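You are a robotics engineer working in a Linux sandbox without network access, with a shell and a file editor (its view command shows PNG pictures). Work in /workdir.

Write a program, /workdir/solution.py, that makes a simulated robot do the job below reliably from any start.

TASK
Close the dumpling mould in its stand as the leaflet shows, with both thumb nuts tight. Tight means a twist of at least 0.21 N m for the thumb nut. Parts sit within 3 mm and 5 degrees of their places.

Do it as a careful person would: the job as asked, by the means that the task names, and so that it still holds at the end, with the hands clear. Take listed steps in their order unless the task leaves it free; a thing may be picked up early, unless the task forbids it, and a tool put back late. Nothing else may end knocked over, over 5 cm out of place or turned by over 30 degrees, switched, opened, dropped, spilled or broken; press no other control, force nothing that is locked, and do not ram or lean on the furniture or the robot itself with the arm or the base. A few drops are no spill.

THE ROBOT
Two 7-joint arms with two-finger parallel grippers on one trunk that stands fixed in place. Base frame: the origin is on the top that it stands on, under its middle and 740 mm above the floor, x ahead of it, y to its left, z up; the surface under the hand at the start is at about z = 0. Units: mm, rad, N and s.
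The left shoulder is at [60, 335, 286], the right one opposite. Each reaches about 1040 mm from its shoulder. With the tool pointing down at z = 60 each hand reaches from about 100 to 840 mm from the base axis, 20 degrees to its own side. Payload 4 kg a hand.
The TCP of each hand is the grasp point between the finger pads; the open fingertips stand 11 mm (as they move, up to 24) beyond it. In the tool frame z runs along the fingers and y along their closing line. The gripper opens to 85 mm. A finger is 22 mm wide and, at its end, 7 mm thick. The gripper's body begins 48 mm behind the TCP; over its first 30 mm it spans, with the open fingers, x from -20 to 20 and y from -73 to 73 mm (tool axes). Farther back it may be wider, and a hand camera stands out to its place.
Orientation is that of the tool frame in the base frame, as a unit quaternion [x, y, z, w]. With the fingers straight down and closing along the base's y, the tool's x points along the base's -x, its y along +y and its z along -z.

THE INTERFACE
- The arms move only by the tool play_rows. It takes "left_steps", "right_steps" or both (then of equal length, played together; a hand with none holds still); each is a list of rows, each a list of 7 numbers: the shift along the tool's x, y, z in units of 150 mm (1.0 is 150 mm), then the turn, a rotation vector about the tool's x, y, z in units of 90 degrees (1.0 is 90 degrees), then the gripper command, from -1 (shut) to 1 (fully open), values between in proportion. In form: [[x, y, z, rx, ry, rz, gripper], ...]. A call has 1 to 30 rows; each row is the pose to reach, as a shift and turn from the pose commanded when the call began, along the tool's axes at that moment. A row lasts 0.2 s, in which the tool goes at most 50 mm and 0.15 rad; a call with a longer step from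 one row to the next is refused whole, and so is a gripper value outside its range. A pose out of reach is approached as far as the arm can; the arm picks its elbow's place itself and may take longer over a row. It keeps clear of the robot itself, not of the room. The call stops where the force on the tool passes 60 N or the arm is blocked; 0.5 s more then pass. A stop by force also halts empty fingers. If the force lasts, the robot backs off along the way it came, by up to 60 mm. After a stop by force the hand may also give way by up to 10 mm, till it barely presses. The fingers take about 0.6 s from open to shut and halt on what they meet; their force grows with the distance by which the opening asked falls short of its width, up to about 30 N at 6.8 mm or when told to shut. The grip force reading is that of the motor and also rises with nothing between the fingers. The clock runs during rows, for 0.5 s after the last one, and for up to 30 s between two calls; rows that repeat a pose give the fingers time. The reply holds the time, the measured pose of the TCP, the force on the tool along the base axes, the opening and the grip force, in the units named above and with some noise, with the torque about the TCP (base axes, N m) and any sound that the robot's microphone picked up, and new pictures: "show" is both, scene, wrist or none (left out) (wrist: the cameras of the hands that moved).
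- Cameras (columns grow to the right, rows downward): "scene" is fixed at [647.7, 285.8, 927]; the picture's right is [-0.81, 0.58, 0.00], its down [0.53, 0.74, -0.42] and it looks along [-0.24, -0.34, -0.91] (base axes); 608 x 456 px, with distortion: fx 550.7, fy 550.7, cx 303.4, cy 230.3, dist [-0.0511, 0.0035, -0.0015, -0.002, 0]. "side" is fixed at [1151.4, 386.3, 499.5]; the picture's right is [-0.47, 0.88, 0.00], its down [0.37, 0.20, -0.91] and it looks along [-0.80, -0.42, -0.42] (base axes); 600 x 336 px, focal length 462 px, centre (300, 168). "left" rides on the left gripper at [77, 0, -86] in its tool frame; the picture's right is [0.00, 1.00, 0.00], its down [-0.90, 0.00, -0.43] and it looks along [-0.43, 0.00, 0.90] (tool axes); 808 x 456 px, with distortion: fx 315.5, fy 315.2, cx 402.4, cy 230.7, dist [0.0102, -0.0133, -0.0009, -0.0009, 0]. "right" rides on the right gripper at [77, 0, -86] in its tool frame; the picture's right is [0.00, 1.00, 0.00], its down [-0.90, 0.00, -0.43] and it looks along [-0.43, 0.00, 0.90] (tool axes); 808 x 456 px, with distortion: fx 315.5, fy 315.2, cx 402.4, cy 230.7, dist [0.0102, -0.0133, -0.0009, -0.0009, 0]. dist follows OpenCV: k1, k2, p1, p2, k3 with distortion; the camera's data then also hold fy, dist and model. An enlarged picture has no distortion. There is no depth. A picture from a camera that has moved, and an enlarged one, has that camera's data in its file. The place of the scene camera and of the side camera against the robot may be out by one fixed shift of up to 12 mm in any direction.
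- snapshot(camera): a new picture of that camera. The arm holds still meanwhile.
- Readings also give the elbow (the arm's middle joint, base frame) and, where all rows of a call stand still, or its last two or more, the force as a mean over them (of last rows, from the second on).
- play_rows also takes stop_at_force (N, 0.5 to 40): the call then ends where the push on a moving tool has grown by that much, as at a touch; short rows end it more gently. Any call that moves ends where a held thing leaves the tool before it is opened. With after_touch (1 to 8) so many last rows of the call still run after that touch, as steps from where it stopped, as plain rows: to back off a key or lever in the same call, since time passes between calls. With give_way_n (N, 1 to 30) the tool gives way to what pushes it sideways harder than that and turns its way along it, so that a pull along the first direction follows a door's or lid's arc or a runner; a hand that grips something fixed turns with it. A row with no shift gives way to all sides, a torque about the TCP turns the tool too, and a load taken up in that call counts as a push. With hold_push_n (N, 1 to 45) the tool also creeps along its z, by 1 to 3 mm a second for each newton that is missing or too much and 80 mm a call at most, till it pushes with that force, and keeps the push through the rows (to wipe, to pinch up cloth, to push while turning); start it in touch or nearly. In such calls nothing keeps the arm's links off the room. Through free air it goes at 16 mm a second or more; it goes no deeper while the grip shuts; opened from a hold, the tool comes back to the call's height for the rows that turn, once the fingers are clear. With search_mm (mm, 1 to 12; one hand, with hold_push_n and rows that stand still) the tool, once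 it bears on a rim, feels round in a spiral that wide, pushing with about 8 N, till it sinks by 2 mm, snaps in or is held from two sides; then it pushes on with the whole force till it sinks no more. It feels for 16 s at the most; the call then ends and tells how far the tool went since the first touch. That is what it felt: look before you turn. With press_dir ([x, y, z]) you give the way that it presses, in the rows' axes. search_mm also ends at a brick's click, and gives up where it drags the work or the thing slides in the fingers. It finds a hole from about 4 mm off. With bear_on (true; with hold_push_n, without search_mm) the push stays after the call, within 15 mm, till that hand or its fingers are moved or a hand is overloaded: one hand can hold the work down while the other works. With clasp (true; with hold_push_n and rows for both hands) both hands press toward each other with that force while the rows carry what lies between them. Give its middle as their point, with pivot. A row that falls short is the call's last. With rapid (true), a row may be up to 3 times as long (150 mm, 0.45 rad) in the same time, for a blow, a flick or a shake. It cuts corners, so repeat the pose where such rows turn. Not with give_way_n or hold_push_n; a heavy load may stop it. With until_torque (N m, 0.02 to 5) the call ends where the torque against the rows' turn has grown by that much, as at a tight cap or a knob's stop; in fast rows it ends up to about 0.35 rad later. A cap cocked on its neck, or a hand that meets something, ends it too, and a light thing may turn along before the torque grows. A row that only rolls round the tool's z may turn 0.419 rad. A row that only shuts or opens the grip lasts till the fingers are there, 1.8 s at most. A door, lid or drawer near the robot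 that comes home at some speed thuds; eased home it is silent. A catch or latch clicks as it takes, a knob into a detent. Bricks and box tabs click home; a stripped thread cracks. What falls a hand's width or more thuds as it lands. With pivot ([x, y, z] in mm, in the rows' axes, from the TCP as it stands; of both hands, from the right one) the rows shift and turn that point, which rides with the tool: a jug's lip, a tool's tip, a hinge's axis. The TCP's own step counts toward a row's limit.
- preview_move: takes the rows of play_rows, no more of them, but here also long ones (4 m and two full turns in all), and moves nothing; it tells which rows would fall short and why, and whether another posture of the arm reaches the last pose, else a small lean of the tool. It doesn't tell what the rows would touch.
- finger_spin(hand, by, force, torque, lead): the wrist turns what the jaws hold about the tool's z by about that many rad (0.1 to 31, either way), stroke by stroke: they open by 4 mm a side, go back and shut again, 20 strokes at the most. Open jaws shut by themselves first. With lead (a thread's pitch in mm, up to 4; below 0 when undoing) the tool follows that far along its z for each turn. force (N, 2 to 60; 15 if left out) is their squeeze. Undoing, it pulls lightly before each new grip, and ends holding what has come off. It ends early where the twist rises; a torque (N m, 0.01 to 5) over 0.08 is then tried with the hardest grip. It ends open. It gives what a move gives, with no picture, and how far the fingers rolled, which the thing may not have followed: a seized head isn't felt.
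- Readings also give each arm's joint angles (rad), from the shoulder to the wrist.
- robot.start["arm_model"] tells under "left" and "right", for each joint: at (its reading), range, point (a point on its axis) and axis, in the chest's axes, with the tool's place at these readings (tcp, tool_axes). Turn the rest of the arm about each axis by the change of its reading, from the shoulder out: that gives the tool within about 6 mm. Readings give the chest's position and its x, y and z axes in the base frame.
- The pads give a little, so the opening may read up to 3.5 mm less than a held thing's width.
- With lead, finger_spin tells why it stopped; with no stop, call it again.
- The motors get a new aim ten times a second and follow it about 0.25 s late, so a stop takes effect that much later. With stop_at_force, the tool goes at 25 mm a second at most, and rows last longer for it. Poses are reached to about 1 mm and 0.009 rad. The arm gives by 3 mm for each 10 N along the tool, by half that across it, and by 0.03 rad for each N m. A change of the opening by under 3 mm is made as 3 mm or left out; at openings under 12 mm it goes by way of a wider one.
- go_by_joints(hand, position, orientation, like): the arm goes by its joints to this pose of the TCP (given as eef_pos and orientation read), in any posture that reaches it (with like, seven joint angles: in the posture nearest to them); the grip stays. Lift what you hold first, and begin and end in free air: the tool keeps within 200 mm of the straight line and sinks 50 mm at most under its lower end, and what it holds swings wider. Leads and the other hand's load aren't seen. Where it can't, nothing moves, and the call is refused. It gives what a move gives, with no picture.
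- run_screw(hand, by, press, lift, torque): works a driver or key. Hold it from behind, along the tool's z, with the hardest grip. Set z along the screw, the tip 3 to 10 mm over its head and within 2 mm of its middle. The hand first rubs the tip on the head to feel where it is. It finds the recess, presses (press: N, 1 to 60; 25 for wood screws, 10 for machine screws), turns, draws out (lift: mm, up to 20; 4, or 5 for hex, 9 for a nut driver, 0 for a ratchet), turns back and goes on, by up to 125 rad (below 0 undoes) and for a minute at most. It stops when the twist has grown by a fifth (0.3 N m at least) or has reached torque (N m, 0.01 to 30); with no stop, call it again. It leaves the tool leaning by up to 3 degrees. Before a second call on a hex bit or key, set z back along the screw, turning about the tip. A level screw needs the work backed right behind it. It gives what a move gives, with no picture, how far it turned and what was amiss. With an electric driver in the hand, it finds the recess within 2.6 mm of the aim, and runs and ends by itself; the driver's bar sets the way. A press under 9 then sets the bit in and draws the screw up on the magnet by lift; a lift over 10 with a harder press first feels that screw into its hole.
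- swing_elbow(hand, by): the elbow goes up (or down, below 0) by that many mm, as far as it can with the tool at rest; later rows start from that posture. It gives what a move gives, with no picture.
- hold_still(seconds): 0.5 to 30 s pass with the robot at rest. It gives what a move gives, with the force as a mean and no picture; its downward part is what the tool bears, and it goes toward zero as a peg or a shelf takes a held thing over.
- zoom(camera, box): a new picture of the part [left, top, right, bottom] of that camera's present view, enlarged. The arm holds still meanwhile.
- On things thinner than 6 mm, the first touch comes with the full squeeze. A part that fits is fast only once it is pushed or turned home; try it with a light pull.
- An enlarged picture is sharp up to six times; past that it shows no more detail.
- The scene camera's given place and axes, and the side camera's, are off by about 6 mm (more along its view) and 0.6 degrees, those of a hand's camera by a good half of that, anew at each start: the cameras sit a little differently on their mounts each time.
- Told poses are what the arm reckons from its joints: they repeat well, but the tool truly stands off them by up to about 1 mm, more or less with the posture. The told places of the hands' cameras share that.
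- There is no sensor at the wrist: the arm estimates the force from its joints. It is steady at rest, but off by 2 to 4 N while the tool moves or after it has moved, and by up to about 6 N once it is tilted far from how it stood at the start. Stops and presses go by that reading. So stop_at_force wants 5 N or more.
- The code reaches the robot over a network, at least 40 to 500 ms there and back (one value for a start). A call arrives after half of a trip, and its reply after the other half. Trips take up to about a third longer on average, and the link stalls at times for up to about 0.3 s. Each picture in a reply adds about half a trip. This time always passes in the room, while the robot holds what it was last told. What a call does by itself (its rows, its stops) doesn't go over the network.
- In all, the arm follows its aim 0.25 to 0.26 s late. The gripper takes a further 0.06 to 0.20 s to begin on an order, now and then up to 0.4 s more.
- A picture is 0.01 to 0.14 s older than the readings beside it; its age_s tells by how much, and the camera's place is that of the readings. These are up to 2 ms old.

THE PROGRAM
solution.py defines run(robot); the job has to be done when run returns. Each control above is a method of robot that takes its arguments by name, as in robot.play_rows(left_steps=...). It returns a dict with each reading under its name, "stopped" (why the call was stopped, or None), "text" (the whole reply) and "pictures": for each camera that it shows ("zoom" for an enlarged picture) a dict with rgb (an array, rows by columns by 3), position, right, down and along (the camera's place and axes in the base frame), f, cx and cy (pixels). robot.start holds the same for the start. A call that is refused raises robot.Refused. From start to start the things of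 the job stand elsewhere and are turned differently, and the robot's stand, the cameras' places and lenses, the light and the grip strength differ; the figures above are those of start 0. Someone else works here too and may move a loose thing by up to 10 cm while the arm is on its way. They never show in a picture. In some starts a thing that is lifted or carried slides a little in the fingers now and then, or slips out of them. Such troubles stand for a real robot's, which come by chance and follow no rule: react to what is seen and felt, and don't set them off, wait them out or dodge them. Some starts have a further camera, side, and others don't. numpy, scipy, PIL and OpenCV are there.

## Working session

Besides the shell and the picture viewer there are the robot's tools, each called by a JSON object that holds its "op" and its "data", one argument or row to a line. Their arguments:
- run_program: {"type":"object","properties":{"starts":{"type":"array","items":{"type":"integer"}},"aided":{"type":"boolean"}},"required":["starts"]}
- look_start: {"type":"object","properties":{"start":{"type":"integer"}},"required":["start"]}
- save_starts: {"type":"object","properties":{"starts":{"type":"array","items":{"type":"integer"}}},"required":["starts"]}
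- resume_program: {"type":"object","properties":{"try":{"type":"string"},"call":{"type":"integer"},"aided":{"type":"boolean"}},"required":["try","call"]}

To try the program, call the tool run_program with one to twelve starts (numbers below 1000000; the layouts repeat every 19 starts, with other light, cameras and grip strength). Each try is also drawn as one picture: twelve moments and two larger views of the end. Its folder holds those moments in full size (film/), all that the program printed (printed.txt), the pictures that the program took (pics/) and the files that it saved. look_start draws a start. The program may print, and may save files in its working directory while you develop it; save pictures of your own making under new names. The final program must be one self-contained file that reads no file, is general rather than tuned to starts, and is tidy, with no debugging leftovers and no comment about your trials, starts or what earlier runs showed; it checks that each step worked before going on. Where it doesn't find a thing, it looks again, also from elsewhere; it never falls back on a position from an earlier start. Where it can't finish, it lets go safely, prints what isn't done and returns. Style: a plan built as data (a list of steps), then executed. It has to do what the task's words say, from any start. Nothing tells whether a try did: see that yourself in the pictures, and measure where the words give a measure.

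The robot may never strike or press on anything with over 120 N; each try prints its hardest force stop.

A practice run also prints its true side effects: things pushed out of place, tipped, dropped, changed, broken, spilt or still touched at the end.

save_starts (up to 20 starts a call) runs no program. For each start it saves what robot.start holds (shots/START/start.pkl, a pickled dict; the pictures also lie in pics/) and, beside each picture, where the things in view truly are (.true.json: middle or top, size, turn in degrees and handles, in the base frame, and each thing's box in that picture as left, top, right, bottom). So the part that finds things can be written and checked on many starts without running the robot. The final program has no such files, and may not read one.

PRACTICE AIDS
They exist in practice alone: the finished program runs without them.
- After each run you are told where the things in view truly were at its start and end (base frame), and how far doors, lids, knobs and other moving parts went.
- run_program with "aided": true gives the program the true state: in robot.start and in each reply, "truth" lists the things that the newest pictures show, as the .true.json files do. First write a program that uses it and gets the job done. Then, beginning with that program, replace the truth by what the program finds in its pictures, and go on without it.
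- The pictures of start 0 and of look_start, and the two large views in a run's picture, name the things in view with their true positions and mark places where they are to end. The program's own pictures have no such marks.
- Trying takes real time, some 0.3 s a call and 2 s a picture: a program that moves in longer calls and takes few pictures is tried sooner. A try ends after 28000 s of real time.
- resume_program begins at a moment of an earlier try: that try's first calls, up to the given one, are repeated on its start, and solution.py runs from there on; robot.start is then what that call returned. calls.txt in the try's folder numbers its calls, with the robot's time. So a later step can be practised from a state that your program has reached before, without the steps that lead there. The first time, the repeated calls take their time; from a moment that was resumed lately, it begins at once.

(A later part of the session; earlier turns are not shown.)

```bash
cd /workdir; ls; ls dev dev/src runs; cat dev/src/1_geometry.py
```

```text
dev
pics
runs
shots
solution.py
start0
dev:
base0.py
base1.py
col.py
dims.py
exp1.py
exp2.py
exp3.py
exp4.py
exp5.py
kin.py
src
t_survey.py
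util.py

dev/src:
1_geometry.py
2_shapes.py
3_vision.py

runs:
002_start0
003_start0
004_start16
005_start16
006_start16
007_start16
"""Close the dumpling mould in its stand and tighten both thumb nuts.

The parts are found by their colours and placed by fitting their outlines to
pictures from the hand cameras, which are first calibrated on the stand.
Lengths are in mm, angles in rad; a pose is a 4 x 4 matrix in the base frame.
"""
import itertools
import math
from collections import namedtuple
from functools import cached_property

import cv2
import numpy as np
from numpy.linalg import inv, norm
from scipy.optimize import least_squares
from scipy.spatial.transform import Rotation

DEG = math.pi / 180
DOWN = np.diag([-1.0, 1.0, -1.0, 1.0])


class Trouble(Exception):
    """Something went wrong that a fresh attempt at the step may mend."""


# ---------------------------------------------------------------- geometry

def pose(x=0.0, y=0.0, z=0.0, yaw=0.0):
    c, s = math.cos(yaw), math.sin(yaw)
    return np.array([[c, -s, 0, x], [s, c, 0, y], [0, 0, 1, z], [0, 0, 0, 1.0]])


def twist(six):
    """The pose made of a shift and a rotation vector."""
    result = pose(*six[:3])
    result[:3, :3] = Rotation.from_rotvec(six[3:]).as_matrix()
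    return result


def untwist(frame):
    return np.r_[frame[:3, 3], Rotation.from_matrix(frame[:3, :3]).as_rotvec()]


def turn(x=0.0, y=0.0, z=0.0):
    return twist([0, 0, 0, x, y, z])


def apply(frame, points):
    return np.asarray(points, float) @ frame[:3, :3].T + frame[:3, 3]


def wrap(angle):
    return (angle + math.pi) % (2 * math.pi) - math.pi


def yaw_of(frame):
    return math.atan2(frame[1, 0] - frame[0, 1], frame[0, 0] + frame[1, 1])


def tilt_of(frame):
    return math.acos(np.clip(frame[2, 2], -1, 1))


def apart(a, b):
    """Distance between two poses, seen from above."""
    return norm(a[:2, 3] - b[:2, 3])


def ring(x, y, z, radius, count):
    angles = np.arange(count) * 2 * math.pi / count
    return [(x + radius * math.cos(a), y + radius * math.sin(a), z) for a in angles]


def border(half_x, half_y, z, count_x, count_y):
    """Points round a level rectangle."""
    xs, ys = np.linspace(-half_x, half_x, count_x), np.linspace(-half_y, half_y, count_y)
    return [(x, y, z) for x in xs for y in ys if abs(x) == half_x or abs(y) == half_y]


class Solid:
    """An upright box, or the cylinder within it, in the frame of its owner."""

    def __init__(self, xs, ys, zs, cylinder=False):
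        self.low, self.high = np.array([sorted(xs), sorted(ys), sorted(zs)], float).T
        self.middle, self.half = (self.low + self.high) / 2, (self.high - self.low) / 2
        self.cylinder = cylinder

    def grid(self, spacing=1e6):
        """Points all over the surface; with no spacing, the corners."""
        counts = np.ceil(2 * self.half / spacing).astype(int) + 1
        unit = np.array(list(itertools.product(*[np.linspace(-1, 1, n) for n in counts])))
        unit = unit[np.abs(unit).max(1) == 1]
        if self.cylinder and spacing < 1e6:
            unit[:, :2] /= np.maximum(norm(unit[:, :2], axis=1), 1)[:, None]
        return self.middle + unit * self.half

    def distance(self, points):
        out = np.abs(points - self.middle) - self.half
        if self.cylinder:
            out = np.c_[norm(points[:, :2] - self.middle[:2], axis=1) - self.half[0], out[:, 2]]
        return norm(np.maximum(out, 0), axis=1) + np.minimum(out.max(1), 0)

    def hides(self, eye, points):
        rays = points - eye
        rays[np.abs(rays) < 1e-9] = 1e-9
        a, b = (self.low - eye) / rays, (self.high - eye) / rays
        enter, leave = np.minimum(a, b).max(1), np.maximum(a, b).min(1)
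        if self.cylinder:
            offset, flat = eye[:2] - self.middle[:2], (rays[:, :2] ** 2).sum(1)
            nearest = -(rays[:, :2] @ offset) / flat
            chord = nearest ** 2 - (offset @ offset - self.half[0] ** 2) / flat
            chord = np.where(chord > 0, np.sqrt(np.abs(chord)), -1.0)
            enter, leave = np.maximum(enter, nearest - chord), np.minimum(leave, nearest + chord)
        return np.maximum(enter, 0) < np.minimum(leave, 1 - 1.0 / norm(rays, axis=1)) - 0.003


def rod(x, radius, zs):
    return Solid((x - radius, x + radius), (-radius, radius), zs, cylinder=True)


# Edges are arrays whose rows hold a point and the direction of the edge there.

def line(a, b, spacing):
    a, b = np.array(a, float), np.array(b, float)
    length = norm(b - a)
    along = np.linspace(1.5, length - 1.5, max(2, round(length / spacing)))[:, None]
    return np.c_[a + along * (b - a) / length, np.tile((b - a) / length, (len(along), 1))]


def rectangle(x, y, z, half_x, half_y, spacing):
    corners = [(x + i * half_x, y + j * half_y, z) for i, j in ((-1, -1), (1, -1), (1, 1), (-1, 1))]
    return np.vstack([line(corners[k - 1], corners[k], spacing) for k in range(4)])


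def circle(x, z, radius, count):
    out = np.array(ring(0, 0, 0, 1, count))
    return np.c_[out * radius + (x, 0, z), np.cross((0, 0, 1), out)]


def outline(box, rounding, eye, spacing):
    """The silhouette of a box with rounded edges, running anticlockwise as seen."""
    half, lines = box.half - rounding, []
    for k, a, b in itertools.product(range(3), (-1, 1), (-1, 1)):
        along, first, second = np.roll(np.eye(3), -k, axis=0) * [[1], [a], [b]]
        middle = box.middle + (first + second) * half
        sight = eye - middle
        if (sight @ first > rounding) == (sight @ second > rounding):
            continue
        out = np.cross(along, sight)
        out *= np.sign(out @ (first + second)) / norm(out)
        along = along * np.sign(np.cross(along, sight) @ out) * (half[k] - rounding / 2)
        lines.append(line(middle + rounding * out - along, middle + rounding * out + along, spacing))
    return np.vstack(lines)


def flanks(cylinder, eye, spacing):
    """The two straight sides of a cylinder's silhouette."""
    sight = eye[:2] - cylinder.middle[:2]
    spread = math.acos(min(1.0, cylinder.half[0] / norm(sight)))
    lines = []
    for angle in math.atan2(sight[1], sight[0]) + np.array([-spread, spread]):
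        xy = cylinder.middle[:2] + cylinder.half[0] * np.array([math.cos(angle), math.sin(angle)])
        lines.append(line((*xy, cylinder.low[2]), (*xy, cylinder.high[2]), spacing))
    return np.vstack(lines)
```

```bash
cd /workdir; cat dev/src/2_shapes.py; cat dev/src/3_vision.py
```

```text
# ---------------------------------------------------------------- the things
# Each thing's frame lies in the middle of its underside. The stand's x runs
# from the pink mark to the blue one; a half's x points out of its cavity.

FLOOR, RIM, SHOULDER, STUD_TOP = 14.0, 25.2, 66.0, 82.0
STUD_X, PLATE_THICKNESS, HALF_THICKNESS = 52.0, 6.0, 26.0
LEAFLET_SLANT = 62 * DEG

BASE = Solid((-85, 85), (-60, 60), (0, FLOOR))
BLOCK = Solid((-13, 13), (-26, 26), (0, 52))
SLAB = Solid((-68, 68), (-28, 28), (0, PLATE_THICKNESS))
KNURL = rod(0, 14.6, (5, 17))
STUDS = [rod(x, 4, (SHOULDER, STUD_TOP - 1)) for x in (-STUD_X, STUD_X)]
MARKS = {"pink": (-16, -46), "blue": (16, -46)}

# probes: (colour, weight, points) groups that tell where a thing may be.
# period: the turn after which it looks the same, 0 for a round thing.
Shape = namedtuple("Shape", "name solids edges probes period colour")


def stand_edges(eye):
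    edges = [outline(BASE, 4.1, eye, 4), rectangle(0, 0, RIM, 26.8, 26.8, 5),
             rectangle(0, 0, RIM, 32.7, 32.7, 5)]
    edges += [rectangle(x, y, FLOOR, 13, 8, 3) for x, y in MARKS.values()]
    for stud in STUDS:
        edges += [circle(stud.middle[0], SHOULDER, 8, 20), flanks(stud, eye, 4)]
    return np.vstack(edges)


def half_edges(eye):
    edges = outline(BLOCK, 1.25, eye, 1.5)
    x, y, z = edges[:, 0], np.abs(edges[:, 1]), edges[:, 2]
    return edges[~((x > 11) & (((y < 16) & (z > 50)) | ((y > 18.5) & (y < 24))))]


def plate_edges(eye):
    return np.vstack([rectangle(0, 0, 5.8, 68, 28, 4), circle(-STUD_X, 5.8, 4.9, 24),
                      circle(STUD_X, 5.8, 4.9, 24), circle(0, 32, 21, 20),
                      circle(0, 32, 18, 20), circle(0, 25, 10.9, 20)])


def nut_edges(eye):
    return np.vstack([circle(0, 17.2, 14, 48), circle(0, 17.2, 4.35, 32)])


def half_shape(colour):
    probes = [(colour, 2.0, border(10, 23, 4, 2, 3) + border(10, 23, 49, 2, 2)),
              ("table", 0.3, border(35, 48, 0, 3, 4))]
    return Shape(f"{colour} half", [BLOCK], half_edges, probes, math.pi, colour)


def on_leaflet(xs, heights):
    return [(x, h * math.cos(LEAFLET_SLANT), h * math.sin(LEAFLET_SLANT)) for x in xs for h in heights]


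STAND = Shape(
    "stand",
    [Solid((-82, 82), (-57, 57), (0, FLOOR - 0.5)), Solid((-32.2, 32.2), (-32.2, 32.2), (0, RIM - 0.5))]
    + [rod(x, 7.8, (0, SHOULDER - 0.3)) for x in (-STUD_X, STUD_X)]
    + [rod(x, 3.5, (0, STUD_TOP)) for x in (-STUD_X, STUD_X)],
    stand_edges,
    [("dark", 1.0, border(79, 54, 12, 6, 5)), ("table", 0.7, border(95, 70, 6, 6, 5))],
    math.pi, None)
PINK, BLUE = half_shape("pink"), half_shape("blue")
PLATE = Shape(
    "funnel plate",
    [Solid((-68, 68), (-28, 28), (0, 5.5)), rod(0, 20.7, (0, 24.5))],
    plate_edges,
    [("light", 1.0, border(64, 24, 6, 7, 3)), ("table", 1.0, border(75, 35, 5, 7, 4))],
    math.pi, None)
NUT = Shape(
    "thumb nut", [KNURL, rod(0, 9, (0, 5))], nut_edges,
    [("brass", 1.0, ring(0, 0, 16, 10.5, 12)), ("table", 0.7, ring(0, 0, 10, 23, 12))],
    0, None)
LEAFLET = Shape(
    "leaflet", [Solid((-212, 212), (0, 110), (0, 300))], None,
    [("table", 1.0, [(x, -14, 0) for x in np.linspace(-195, 195, 9)]),
     ("table", 0.3, [(x, y, 0) for x in (-226, 226) for y in (0, 15)]),
     ("light", 1.0, on_leaflet(np.linspace(-198, 198, 9), (12, 146, 262))),
     ("dark", 1.0, on_leaflet((80, 180), (32,)) + on_leaflet((80, 130, 180), (106,))
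      + on_leaflet((-60, 0, 20), (52,)))],
    2 * math.pi, None)

Body = namedtuple("Body", "frame solids")


def body(shape, frame):
    """A thing's solids at its place."""
    if shape is LEAFLET:
        frame = frame @ turn(x=LEAFLET_SLANT - math.pi / 2)
    return Body(frame, shape.solids)


def finger_tip(opening):
    """How far the fingertips stand beyond the TCP."""
    return 24 - 54 * (1 - math.sqrt(1 - ((opening / 2 - 5) / 57) ** 2))


def gripper(opening):
    """The gripper's solids in the tool frame."""
    inner, tip = opening / 2, finger_tip(opening)
    solids = [Solid((-21, 21), (-42, 42), (-80, -47))]
    for side in (-1, 1):
        for half_x, ys, zs in ((11, (0.3, 7.5), (-38, 0)), (9, (7, 14), (-38, -11)),
                               (14, (-2, 24), (-60, -37)), (16, (10, 42), (-85, -44))):
            solids.append(Solid((-half_x, half_x), [side * (inner + y) for y in ys], np.add(zs, tip)))
    return solids


WRIST = [Solid((45, 100), (-25, 25), (-125, -66)), Solid((30, 100), (-50, 50), (-210, -125)),
         rod(0, 55, (-370, -80))]


# ---------------------------------------------------------------- seeing

Fit = namedtuple("Fit", "frame quality count matches")


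class View:
    """One picture, its camera, and the bodies known to block its sight."""

    def __init__(self, picture, mount=None, blockers=()):
        self.picture, self.blockers = picture, list(blockers)
        self.rgb = np.asarray(picture["rgb"], np.float32)
        u, _, v = np.linalg.svd(np.array([picture[k] for k in ("right", "down", "along")], float).T)
        self.told = pose(*picture["position"])
        self.told[:3, :3] = u @ v
        self.camera = self.told if mount is None else self.told @ twist(mount)

    @property
    def eye(self):
        return self.camera[:3, 3]

    def project(self, points, camera=None):
        """Pixels of points; those that the lens can't see land far outside."""
        local = apply(inv(self.camera if camera is None else camera), points)
        x, y = (local[..., k] / np.maximum(local[..., 2], 1e-3) for k in (0, 1))
        lens = self.picture
        k1, k2, p1, p2, k3 = lens.get("dist", (0, 0, 0, 0, 0))
        r = np.minimum(x * x + y * y, 2.6)
        swell = 1 + r * (k1 + r * (k2 + r * k3))
        u = x * swell + 2 * p1 * x * y + p2 * (r + 2 * x * x)
        v = y * swell + 2 * p2 * x * y + p1 * (r + 2 * y * y)
        pixels = np.stack([lens["f"] * u + lens["cx"], lens.get("fy", lens["f"]) * v + lens["cy"]], -1)
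        return np.where((r < 2.6)[..., None], pixels, -1e4)

    @cached_property
    def shade(self):
        return cv2.GaussianBlur(16 * np.sqrt(self.rgb), (0, 0), 0.7)

    @cached_property
    def colours(self):
        """For each colour a map from 0 to 1, judged against the table's own tan."""
        level = np.log(cv2.GaussianBlur(self.rgb, (0, 0), 0.8) + 8)
        red, blue, bright = level[..., 0] - level[..., 1], level[..., 2] - level[..., 1], level[..., 1]
        tan = (red > -0.03) & (red < 0.3) & (blue < -0.13) & (blue > -0.45)
        if tan.mean() > 0.02:
            red, blue, bright = (m - np.median(m[tan]) for m in (red, blue, bright))

        def ramp(value, none, full):
            return np.clip((value - none) / (full - none), 0, 1)

        grey = ramp(blue, 0.06, 0.13) * ramp(blue, 0.6, 0.45) * ramp(red, 0.25, 0.1)
        brass = ramp(blue, -0.15, -0.4)
        glare = ramp(bright, 0.3, 0.45) * cv2.dilate(brass, np.ones((41, 41)))
        return {"table": ramp(np.abs(blue), 0.15, 0.08) * ramp(np.abs(red), 0.25, 0.15),
                "dark": grey * ramp(bright, -0.2, -0.45),
                "light": np.maximum(grey * ramp(bright, -0.65, -0.4), ramp(bright, 0.35, 0.5) * (1 - brass)),
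                "pink": ramp(red, 0.15, 0.55) * ramp(blue, 0.05, 0.25),
                "blue": ramp(blue, 0.35, 0.65) * ramp(red, -0.1, -0.3),
                "brass": np.maximum(brass, glare)}

    def mask(self, bodies):
        """1 where none of the bodies covers the picture, else 0."""
        clear = np.ones(self.rgb.shape[:2], np.float32)
        for frame, solids in bodies:
            for solid in solids:
                pixels = self.project(apply(frame, solid.grid(max(solid.half) / 3)))
                pixels = pixels[pixels[:, 0] > -9e3]
                if len(pixels) > 2:
                    cv2.fillConvexPoly(clear, cv2.convexHull(pixels.round().astype(np.int32)), 0)
        return clear

    def read(self, image, points):
        """The image's values where the points appear, 0 outside it."""
        return sample(image, self.project(points))

    def sees(self, points, bodies=()):
        pixels = self.project(points)
        seen = ((pixels > 3) & (pixels < np.array(self.rgb.shape[1::-1]) - 4)).all(1)
        for frame, solids in [*self.blockers, *bodies]:
            eye, local = apply(inv(frame), self.eye), apply(inv(frame), points)
            for solid in solids:
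                seen &= ~solid.hides(eye, local)
        return seen

    def share(self, colour, points):
        """How much of the colour shows at the points in sight; None if few are."""
        seen = self.sees(points)
        if seen.mean() < 0.4:
            return None
        return float(self.read(self.colours[colour], points[seen][None]).mean())


def sample(image, pixels):
    return cv2.remap(image, pixels.astype(np.float32), None, cv2.INTER_LINEAR)


def search(shape, views, around, radius, cell, known=(), count=1):
    """The likeliest places (score, pose) of a thing standing on the table."""
    span = max(norm(np.array(points)[:, :2], axis=1).max() for _, _, points in shape.probes)
    size, pad = 2 * math.ceil(radius / cell) + 1, math.ceil(span / cell) + 1
    axis = (np.arange(size + 2 * pad) - size // 2 - pad) * cell
    xs, ys = np.meshgrid(around[0] + axis, around[1] + axis, indexing="ij")
    masks = [view.mask([*view.blockers, *known]) for view in views]
    layers = {}
    for colour, z in {(colour, p[2]) for colour, _, points in shape.probes for p in points}:
        points = np.stack([xs, ys, np.full(xs.shape, z)], -1)
        total, weight = 0.02 * 0.4, 0.02
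        for view, mask in zip(views, masks):
            both = view.read(np.dstack([view.colours[colour] * mask, mask]), points)
            total, weight = total + both[..., 0], weight + both[..., 1]
        layers[colour, z] = cv2.GaussianBlur(total / weight, (0, 0), 0.8)

    best, best_yaw = np.zeros((size, size)), np.zeros((size, size))
    turns = max(1, math.ceil(shape.period / min(10 * DEG, 1.5 * cell / span)))
    for yaw in np.arange(turns) * shape.period / turns:
        score = 1.0
        for colour, weight, points in shape.probes:
            cells = np.round(apply(pose(yaw=yaw), points)[:, :2] / cell).astype(int) + pad
            total = sum(layers[colour, p[2]][i:i + size, j:j + size] for p, (i, j) in zip(points, cells))
            score = score * (total / len(points)) ** weight
        best_yaw[score > best] = yaw
        best = np.maximum(best, score)

    xs, ys, places = xs[pad:-pad, pad:-pad], ys[pad:-pad, pad:-pad], []
    for _ in range(count):
        at = np.unravel_index(best.argmax(), best.shape)
        places.append((float(best[at]), pose(xs[at], ys[at], 0, best_yaw[at])))
        best[np.hypot(xs - xs[at], ys - ys[at]) < 0.9 * span] = 0
    return places


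def find_edges(image, pixels, normals, reach, signed):
    """Offsets along the normals to the edges nearby, and how strong these are."""
    steps = np.arange(-reach - 1.5, reach + 1.51, 0.5)
    lanes = pixels[:, None] + normals[:, None] * steps[:, None]
    side = (normals[:, ::-1] * (1, -1))[:, None]
    profile = sum(sample(image, lanes + k * side) for k in (-1, 0, 1)) / 3
    change = profile[:, :-2] - profile[:, 2:]
    change, steps = (np.maximum(change, 0) if signed else norm(change, axis=2)), steps[1:-1]
    before, here, after = change[:, :-2], change[:, 1:-1], change[:, 2:]
    merit = here * (here >= before) * (here >= after) * np.exp(-(steps[1:-1] / reach) ** 2)
    at = np.arange(len(pixels)), merit.argmax(1)
    bend = np.minimum(before[at] - 2 * here[at] + after[at], -1e-6)
    offsets = steps[1:-1][at[1]] + 0.25 * np.clip((before[at] - after[at]) / bend, -1, 1)
    return offsets, here[at] * (merit[at] > 0)


def fit(shape, view, guess, spread, known=(), reach=4.0):
    """Move a thing's edges onto the picture's; spread is the doubt about the guess."""
    spread, state = np.array(spread, float), np.zeros(6)
    schedule = [reach]
    while schedule[-1] > 0.5:
        schedule.append(schedule[-1] * 0.7)
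    for reach in schedule + schedule[-1:]:
        frame = guess @ twist(state)
        edges = shape.edges(apply(inv(frame), view.eye))
        others = [] if shape.colour else [body(shape, frame)]
        edges = edges[view.sees(apply(frame, edges[:, :3]), [*known, *others])]
        if len(edges) < 15:
            return Fit(frame, 0.0, 0, None)
        points = edges[:, :3]
        pixels = view.project(apply(frame, points))
        along = view.project(apply(frame, points + 0.1 * edges[:, 3:])) - pixels
        normals = along[:, ::-1] * (-1, 1) / np.maximum(norm(along, axis=1), 1e-9)[:, None]
        scale = view.picture["f"] / norm(frame[:3, 3] - view.eye)
        by_colour = shape.colour is not None and reach > 0.9
        image = 100 * view.colours[shape.colour] if by_colour else view.shade
        offsets, strength = find_edges(image, pixels, normals, max(1.5, reach * scale), by_colour)
        trust = np.clip((strength - 1.5) / 5, 0, 1)
        slopes = np.stack([((view.project(apply(guess @ twist(state + nudge), points)) - pixels) * normals).sum(1)
                           for nudge in 1e-4 * np.eye(6)], 1) / 1e-4
        step, tolerance = np.zeros(6), max(0.4, 0.3 * reach * scale)
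        for width in (3, 2, 1, 1, 1):
            weights = trust / (1 + ((offsets - slopes @ step) / (width * tolerance)) ** 2) ** 2 / (1 + tolerance) ** 2
            step = np.linalg.solve(slopes.T @ (slopes * weights[:, None]) + np.diag(spread ** -2),
                                   slopes.T @ (weights * offsets) - state / spread ** 2)
        state += step
    good = (np.abs(offsets - slopes @ step) < 0.8) & (strength > 3)
    matches = points[good], (pixels + normals * offsets[:, None])[good], normals[good]
    return Fit(guess @ twist(state), float(good.mean()), int(good.sum()), matches)


def calibrate(sightings):
    """The camera's error on its mount, from (view, fit) pairs of the standing stand."""
    first = sightings[0][1].frame
    spread = np.r_[[4.0] * 3, [0.4 * DEG] * 3, 20, 20, 0.4, 0.1, [0.25] * 3 * len(sightings)]

    def stand(x):
        return pose(*(x[6:9] + (*first[:2, 3], 0)), yaw_of(first) + x[9])

    def errors(x):
        parts = [x / spread]
        for (view, found), shift in zip(sightings, x[10:].reshape(-1, 3)):
            points, pixels, normals = found.matches
            seen = view.project(apply(stand(x), points) + shift, view.told @ twist(x[:6]))
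            parts.append(((seen - pixels) * normals).sum(1))
        return np.concatenate(parts)

    result = least_squares(errors, np.zeros(len(spread)), x_scale=spread)
    return result.x[:6], stand(result.x), float(np.sqrt(np.mean(result.fun ** 2)))


def marks_agree(view, stand):
    """Positive if the stand's marks show where this pose has them, negative if turned round."""
    total = 0.0
    for sign, frame in ((1, stand), (-1, stand @ pose(yaw=math.pi))):
        for colour, (x, y) in MARKS.items():
            total += sign * (view.share(colour, apply(frame, ring(x, y - 1, FLOOR, 4.5, 8))) or 0)
    return total


def shows_notch(view, shape, frame):
    """Whether the camera looks through the cavity's mouth from behind the half."""
    eye = apply(inv(frame), view.eye)
    if (9 - eye[0]) / (eye[2] - 52) < math.tan(10 * DEG):
        return False
    mouth = view.share(shape.colour, apply(frame, [(x, y, 52) for x in (8, 10) for y in (-5, 0, 5)]))
    cheeks = view.share(shape.colour, apply(frame, [(x, y, 52) for x in (5, 8) for y in (-21, 21)]))
    return mouth is not None and cheeks is not None and mouth < 0.3 and cheeks > 0.7
```

```bash
cd /workdir; cat dev/util.py dev/kin.py dev/base0.py dev/base1.py; cat dev/t_survey.py dev/col.py
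```

```text
import pickle, cv2, numpy as np, glob
def load(run):
    f=glob.glob(f'/workdir/runs/{run}*/log.pkl')[0]
    L=pickle.load(open(f,'rb'))
    for d in L:
        for c,p in (d.get('pictures') or {}).items():
            if isinstance(p.get('rgb'),bytes): p['rgb']=cv2.imdecode(np.frombuffer(p['rgb'],np.uint8),1)
    return L
def pics(L): return {d['tag']:(list(d['pictures'].values())[0],d['state']) for d in L if d.get('tag') and d.get('pictures')}
def mont(ims,out,cols=2,scale=1,labels=None):
    ims=[np.ascontiguousarray(i[:,:,::-1]) for i in ims]
    if labels:
        for i,l in zip(ims,labels): cv2.putText(i,str(l),(5,22),0,0.7,(0,0,255),2)
    h=max(i.shape[0] for i in ims); w=max(i.shape[1] for i in ims)
    ims=[cv2.copyMakeBorder(i,0,h-i.shape[0],0,w-i.shape[1],0) for i in ims]
    while len(ims)%cols: ims.append(np.zeros_like(ims[0]))
    m=np.vstack([np.hstack(ims[k:k+cols]) for k in range(0,len(ims),cols)])
    if scale!=1: m=cv2.resize(m,None,fx=scale,fy=scale,interpolation=cv2.INTER_AREA if scale<1 else cv2.INTER_CUBIC)
    cv2.imwrite('/workdir/pics/'+out+'.png',m)
import numpy as np, pickle, json, glob
from scipy.spatial.transform import Rotation as Rot
def rodr(a, t):
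    K=np.array([[0,-a[2],a[1]],[a[2],0,-a[0]],[-a[1],a[0],0]])
    return np.eye(3)+np.sin(t)*K+(1-np.cos(t))*K@K
class Kin:
    def __init__(s, start, hand):
        m=start['arm_model'][hand]
        C=np.array(start['chest axes']).T; c=np.array(start['chest position'])
        s.q0=np.array(m['at']); s.lim=np.array(m['range'])
        s.P=np.array(m['point'])@C.T+c; s.A=np.array(m['axis'])@C.T
        s.A/=np.linalg.norm(s.A,axis=1)[:,None]
        s.tcp=C@np.array(m['tcp'])+c; s.R=C@np.array(m['tool_axes']).T
    def fk(s,q):
        R=np.eye(3); t=np.zeros(3); P=[];A=[]
        for i in range(7):
            P.append(R@s.P[i]+t); A.append(R@s.A[i])
            Ri=rodr(s.A[i],q[i]-s.q0[i]); t=t+R@(s.P[i]-Ri@s.P[i]); R=R@Ri
        return R@s.tcp+t, R@s.R, np.array(P), np.array(A)
    def ik(s,q,p,R,it=60):
        q=q.copy()
        for _ in range(it):
            pp,RR,P,A=s.fk(q)
            e=np.r_[p-pp,300*Rot.from_matrix(R@RR.T).as_rotvec()]
            if np.linalg.norm(e)<0.05: break
            J=np.vstack([np.cross(A,pp-P).T,300*A.T])
            n=np.linalg.norm(e); e=e*min(1,60/n)
            dq=J.T@np.linalg.solve(J@J.T+100*np.eye(6),e)
            q=q+dq; q[:6]=np.clip(q[:6],s.lim[:6,0],s.lim[:6,1])
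        return q,np.linalg.norm(e)
def down(yaw):
    c,s=np.cos(yaw),np.sin(yaw)
    return np.array([[c,-s,0],[s,c,0],[0,0,1]])@np.diag([-1.,1,-1])
if __name__=='__main__':
    for st in range(19):
        d=pickle.load(open(f'../shots/{st}/start.pkl','rb'))
        seen={}
        for f in glob.glob(f'../shots/{st}/pics/*.true.json'):
            for t in json.load(open(f))['things']: seen[(t['name'],tuple(t['centre']))]=t
        print(st, np.round(d['left_joint angles'],2), np.round(d['right_joint angles'],2))
        for h in ('left','right'):
            k=Kin(d,h); out=[]
            for (n,c),t in sorted(seen.items()):
                if n=='leaflet': continue
                r=[]
                for z in (30,200):
                    q,e=k.ik(k.q0,np.array([c[0],c[1],z]),down(0),200); r.append(e<1)
                out.append(f"{n[:5]}:{int(r[0])}{int(r[1])} q4={q[3]:.2f} q7={q[6]:.1f}")
            print('   ',h,' | '.join(out))
import numpy as np, cv2, pickle, math
from scipy.spatial.transform import Rotation as Rot
def rz(a):
    c,s=np.cos(a),np.sin(a); return np.array([[c,-s,0],[s,c,0],[0,0,1.]])
def down(yaw): return rz(yaw)@np.diag([-1.,1,-1])
def wrap(a): return (a+np.pi)%(2*np.pi)-np.pi
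LOG=[]
class B:
    def __init__(s,robot):
        s.robot=robot; s.r=robot.start; s.g={'left':1.0,'right':1.0}; s.truth=robot.start.get('truth')
    def call(s,name,tag=None,**kw):
        r=getattr(s.robot,name)(**kw)
        if 'left_eef_pos' in r: s.r=r
        if r.get('truth'): s.truth=r['truth']
        d=dict(r); d['tag']=tag; d['call']=name; d['state']={k:v for k,v in s.r.items() if k not in('pictures','text','truth')}
        LOG.append(d)
        return r
    def pose(s,h): return np.array(s.r[h+'_eef_pos']), Rot.from_quat(s.r[h+'_orientation']).as_matrix()
    def yaw(s,h):
        R=s.pose(h)[1]; return math.atan2(-R[1,0],-R[0,0])
    def move(s,h,p,R=None,gap=None,step=40,hold=0,**kw):
        p0,R0=s.pose(h)
        if R is None: R=R0
        if gap is not None: s.g[h]=gap/42.5-1
        d=R0.T@(np.array(p,float)-p0); w=Rot.from_matrix(R0.T@R).as_rotvec()
        n=int(max(1,math.ceil(np.linalg.norm(d)/step),math.ceil(np.linalg.norm(w)/0.14)))
        if n>28:
            s.move(h,p0+R0@d/2,R0@Rot.from_rotvec(w/2).as_matrix(),gap,step)
            return s.move(h,p,R,gap,step,hold,**kw)
        rows=[list(d*k/n/150)+list(w*k/n/(np.pi/2))+[s.g[h]] for k in list(range(1,n+1))+[n]*hold]
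        rows=[[float(x) for x in r] for r in rows]
        r=s.call('play_rows',**{h+'_steps':rows},**kw)
        p1,R1=s.pose(h)
        print('move',h,np.round(p,1),'err',np.round(p1-p,1),np.round(Rot.from_matrix(R1@R.T).as_rotvec(),4),'F',r[h+'_force'],'gap',r[h+'_finger_gap'],r[h+'_finger_force'],'q',r[h+'_joint angles'],'stop',r['stopped'])
        return r
    def grip(s,h,gap,**kw):
        s.g[h]=gap/42.5-1
        r=s.call('play_rows',**{h+'_steps':[[0,0,0,0,0,0,s.g[h]]]},**kw)
        print('grip',gap,r[h+'_finger_gap'],r[h+'_finger_force'],r[h+'_force'],r['stopped'])
        return r
    def snap(s,cam,tag): return s.call('snapshot',tag=tag,camera=cam)
    def zoom_at(s,h,pts,tag,margin=1.1):
        p,R=s.pose(h)
        c=p+R@np.array([77,0,-86.]); M=np.array([[0,1,0],[-.9026,0,-.4304],[-.4304,0,.9026]])@R.T
        X=(np.array(pts)-c)@M.T; u=315.5*X[:,:2]/X[:,2:]+[402.4,230.7]
        lo,hi=u.min(0),u.max(0); m=(lo+hi)/2; e=(hi-lo)/2*margin+8
        box=[max(0,m[0]-e[0]),max(0,m[1]-e[1]),min(808,m[0]+e[0]),min(456,m[1]+e[1])]
        return s.call('zoom',tag=tag,camera=h,box=[int(x) for x in box])
    def thing(s,name,k=0):
        t=[t for t in s.truth if name in t['name']][k]
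        return np.array(t['centre']),np.radians(t['yaw']),np.array(t['size'])
    def corners(s,name,k=0):
        c,y,sz=s.thing(name,k)
        return [c+rz(y)@(sz*np.array([a,b,d])/2) for a in(-1,1) for b in(-1,1) for d in(-1,1)]
    def dump(s):
        for d in LOG:
            for c,p in (d.get('pictures') or {}).items():
                if 'rgb' in p and p['rgb'] is not None and not isinstance(p['rgb'],bytes):
                    d['pictures']=dict(d['pictures']); d['pictures'][c]=dict(p,rgb=cv2.imencode('.png',p['rgb'])[1].tobytes())
        pickle.dump(LOG,open('log.pkl','wb'))
np.set_printoptions(suppress=True,linewidth=200)
class C(B):
    def __init__(s,robot):
        B.__init__(s,robot); s.cmd={h:s.pose(h) for h in('left','right')}
    def go(s,h,p,R=None,gap=None,step=40,gain=.35,quiet=True,**kw):
        p0,R0=s.cmd[h]; p=np.array(p,float)
        if R is None: R=R0
        if gap is not None: s.g[h]=gap/42.5-1
        d=R0.T@(p-p0); w=Rot.from_matrix(R0.T@R).as_rotvec()
        n=int(min(29,max(1,math.ceil(np.linalg.norm(d)/step),math.ceil(np.linalg.norm(w)/0.14))))
        rows=[[float(x) for x in list(d*k/n/150)+list(w*k/n/(np.pi/2))+[s.g[h]]] for k in list(range(1,n+1))+[n]]
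        r=s.call('play_rows',**{h+'_steps':rows},**kw)
        pm,Rm=s.pose(h)
        if not quiet or r['stopped']: print('  go',np.round(p,1),'err',np.round(pm-p,1),'F',r[h+'_force'],'T',r[h+'_ft_torque'],'gap',r[h+'_finger_gap'],'q7',r[h+'_joint angles'][6],r['stopped'] and r['stopped'][:60])
        if r['stopped']:
            u=(p-p0)/np.linalg.norm(p-p0); s.cmd[h]=(p0+u*(u@(pm-p0)),R)
        elif gain and np.linalg.norm(pm-p)>4: s.cmd[h]=(pm,Rm)
        else: s.cmd[h]=(p+gain*(pm-p),Rot.from_rotvec(gain*Rot.from_matrix(Rm@R.T).as_rotvec()).as_matrix()@R)
        return r
import pickle, time, sys
src=''.join(open(f'src/{n}').read() for n in ('1_geometry.py','2_shapes.py','3_vision.py')); exec(src)
from col import things
def toolpose(st,h):
    T=pose(*st[h+'_eef_pos']); T[:3,:3]=Rotation.from_quat(st[h+'_orientation']).as_matrix(); return T
if __name__=='__main__':
  for s in range(19):
    d=pickle.load(open(f'../shots/{s}/start.pkl','rb')); T=things(s); t0=time.time()
    V={c:View(p,None,[Body(toolpose(d,c),gripper(85))] if c in('left','right') else []) for c,p in d['pictures'].items()}
    sc,L=search(LEAFLET,[V['scene'],V['left'],V['right']],(480,0),520,12)[0]
    sc2,L2=search(LEAFLET,[V['left'],V['right']],L[:2,3],40,4)[0]
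    t=[t for t in T if t['name']=='leaflet'][0]; tl=pose(*t['centre'][:2],0,t['yaw']*DEG)@pose(0,-96.5)
    e=lambda L:(inv(tl)@L)
    print(s,'leaflet %.2f'%sc,e(L)[:2,3].round(),round(yaw_of(e(L))/DEG),'%.2f'%sc2,e(L2)[:2,3].round(),round(yaw_of(e(L2))/DEG),'t %.1f'%(time.time()-t0))
    for sh,n in((STAND,'mould stand'),(PINK,'pink'),(BLUE,'blue'),(PLATE,'funnel'),(NUT,'thumb')):
        out=[]
        for c in('scene','left','right'):
            R=search(sh,[V[c]],(520,50),520,3 if sh is NUT else 5,[body(LEAFLET,L2)],3 if sh is NUT else 2)
            out.append(' '.join('%.2f%s'%(a,'*' if any(t['name'].startswith(n) and norm(F[:2,3]-t['centre'][:2])<35 for t in T) else ' ') for a,F in R))
        print('    ',n[:5].ljust(5),' | '.join(out))
    sys.stdout.flush()
import pickle, json, glob, numpy as np, cv2
from dims import cam, proj, rz
from util import mont
np.set_printoptions(suppress=True,precision=2,linewidth=200)
def things(s):
    seen={}
    for f in glob.glob(f'../shots/{s}/pics/*.true.json'):
        for t in json.load(open(f))['things']: seen[(t['name'],tuple(t['centre']))]=t
    return list(seen.values())
if __name__=='__main__':
  R={}; ims=[]
  for s in range(19):
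    d=pickle.load(open(f'../shots/{s}/start.pkl','rb')); T=things(s)
    for cn,p in d['pictures'].items():
        c,A=cam(p,np.zeros(6)); im=p['rgb'].astype('f4')
        def samp(t,pts):
            X=np.array(pts,float)@rz(np.radians(t['yaw'])).T+np.r_[t['centre'][:2],0]
            u=proj(p,c,A,X); 
            if u.min()<0 or u[:,0].max()>im.shape[1]-1 or u[:,1].max()>im.shape[0]-1: return None
            return np.median(im[u[:,1].round().astype(int),u[:,0].round().astype(int)],0)
        L=np.log(im+8); u=L[...,0]-L[...,1]; v=L[...,2]-L[...,1]
        m=(u>-.03)&(u<.35)&(v<-.12)&(v>-.7)
        tab=np.median(im[m],0); lt=np.log(tab+8)
        R.setdefault(('table',cn),[]).append([lt[0]-lt[1],lt[2]-lt[1],tab[1]])
        for t in T:
            n=t['name'][:4]
            pts={'moul':[(70,40,14),(-70,40,14),(70,-40,14),(-70,-40,14),(0,45,14)],'pink':[(0,0,30),(0,8,30),(0,-8,30)],'blue':[(0,0,30),(0,8,30),(0,-8,30)],'funn':[(36,10,6),(-36,10,6),(36,-10,6),(-36,-10,6),(-40,0,6)],'thum':[(8,0,15),(-8,0,15),(0,8,15),(0,-8,15),(6,6,15)],'leaf':[(x,-92,9) for x in(-150,-50,0,50,150)]}[n]
            r=samp(t,pts)
            if r is not None:
                l=np.log(r+8)-lt; R.setdefault((n,cn),[]).append([l[0]-l[1],l[2]-l[1],l[1]])
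            if n=='leaf' and cn in('scene',) and s in (1,2,10,11,12,15):
                xs,ss=np.meshgrid(np.arange(-230,230),np.arange(320,-20,-1)); a=np.radians(62)
                X=np.c_[xs.ravel(),-96.5+ss.ravel()*np.cos(a),ss.ravel()*np.sin(a)+2]@rz(np.radians(t['yaw'])).T+np.r_[t['centre'][:2],0]
                uu=proj(p,c,A,X).reshape(340,460,2).astype('f4'); ims.append(cv2.remap(p['rgb'],uu,None,cv2.INTER_LINEAR))
  for k,v in sorted(R.items()):
    v=np.array(v); print(k,len(v),*[np.percentile(v[:,i],[0,15,50,85,100]) for i in range(3)])
  mont(ims,'a',3)
```

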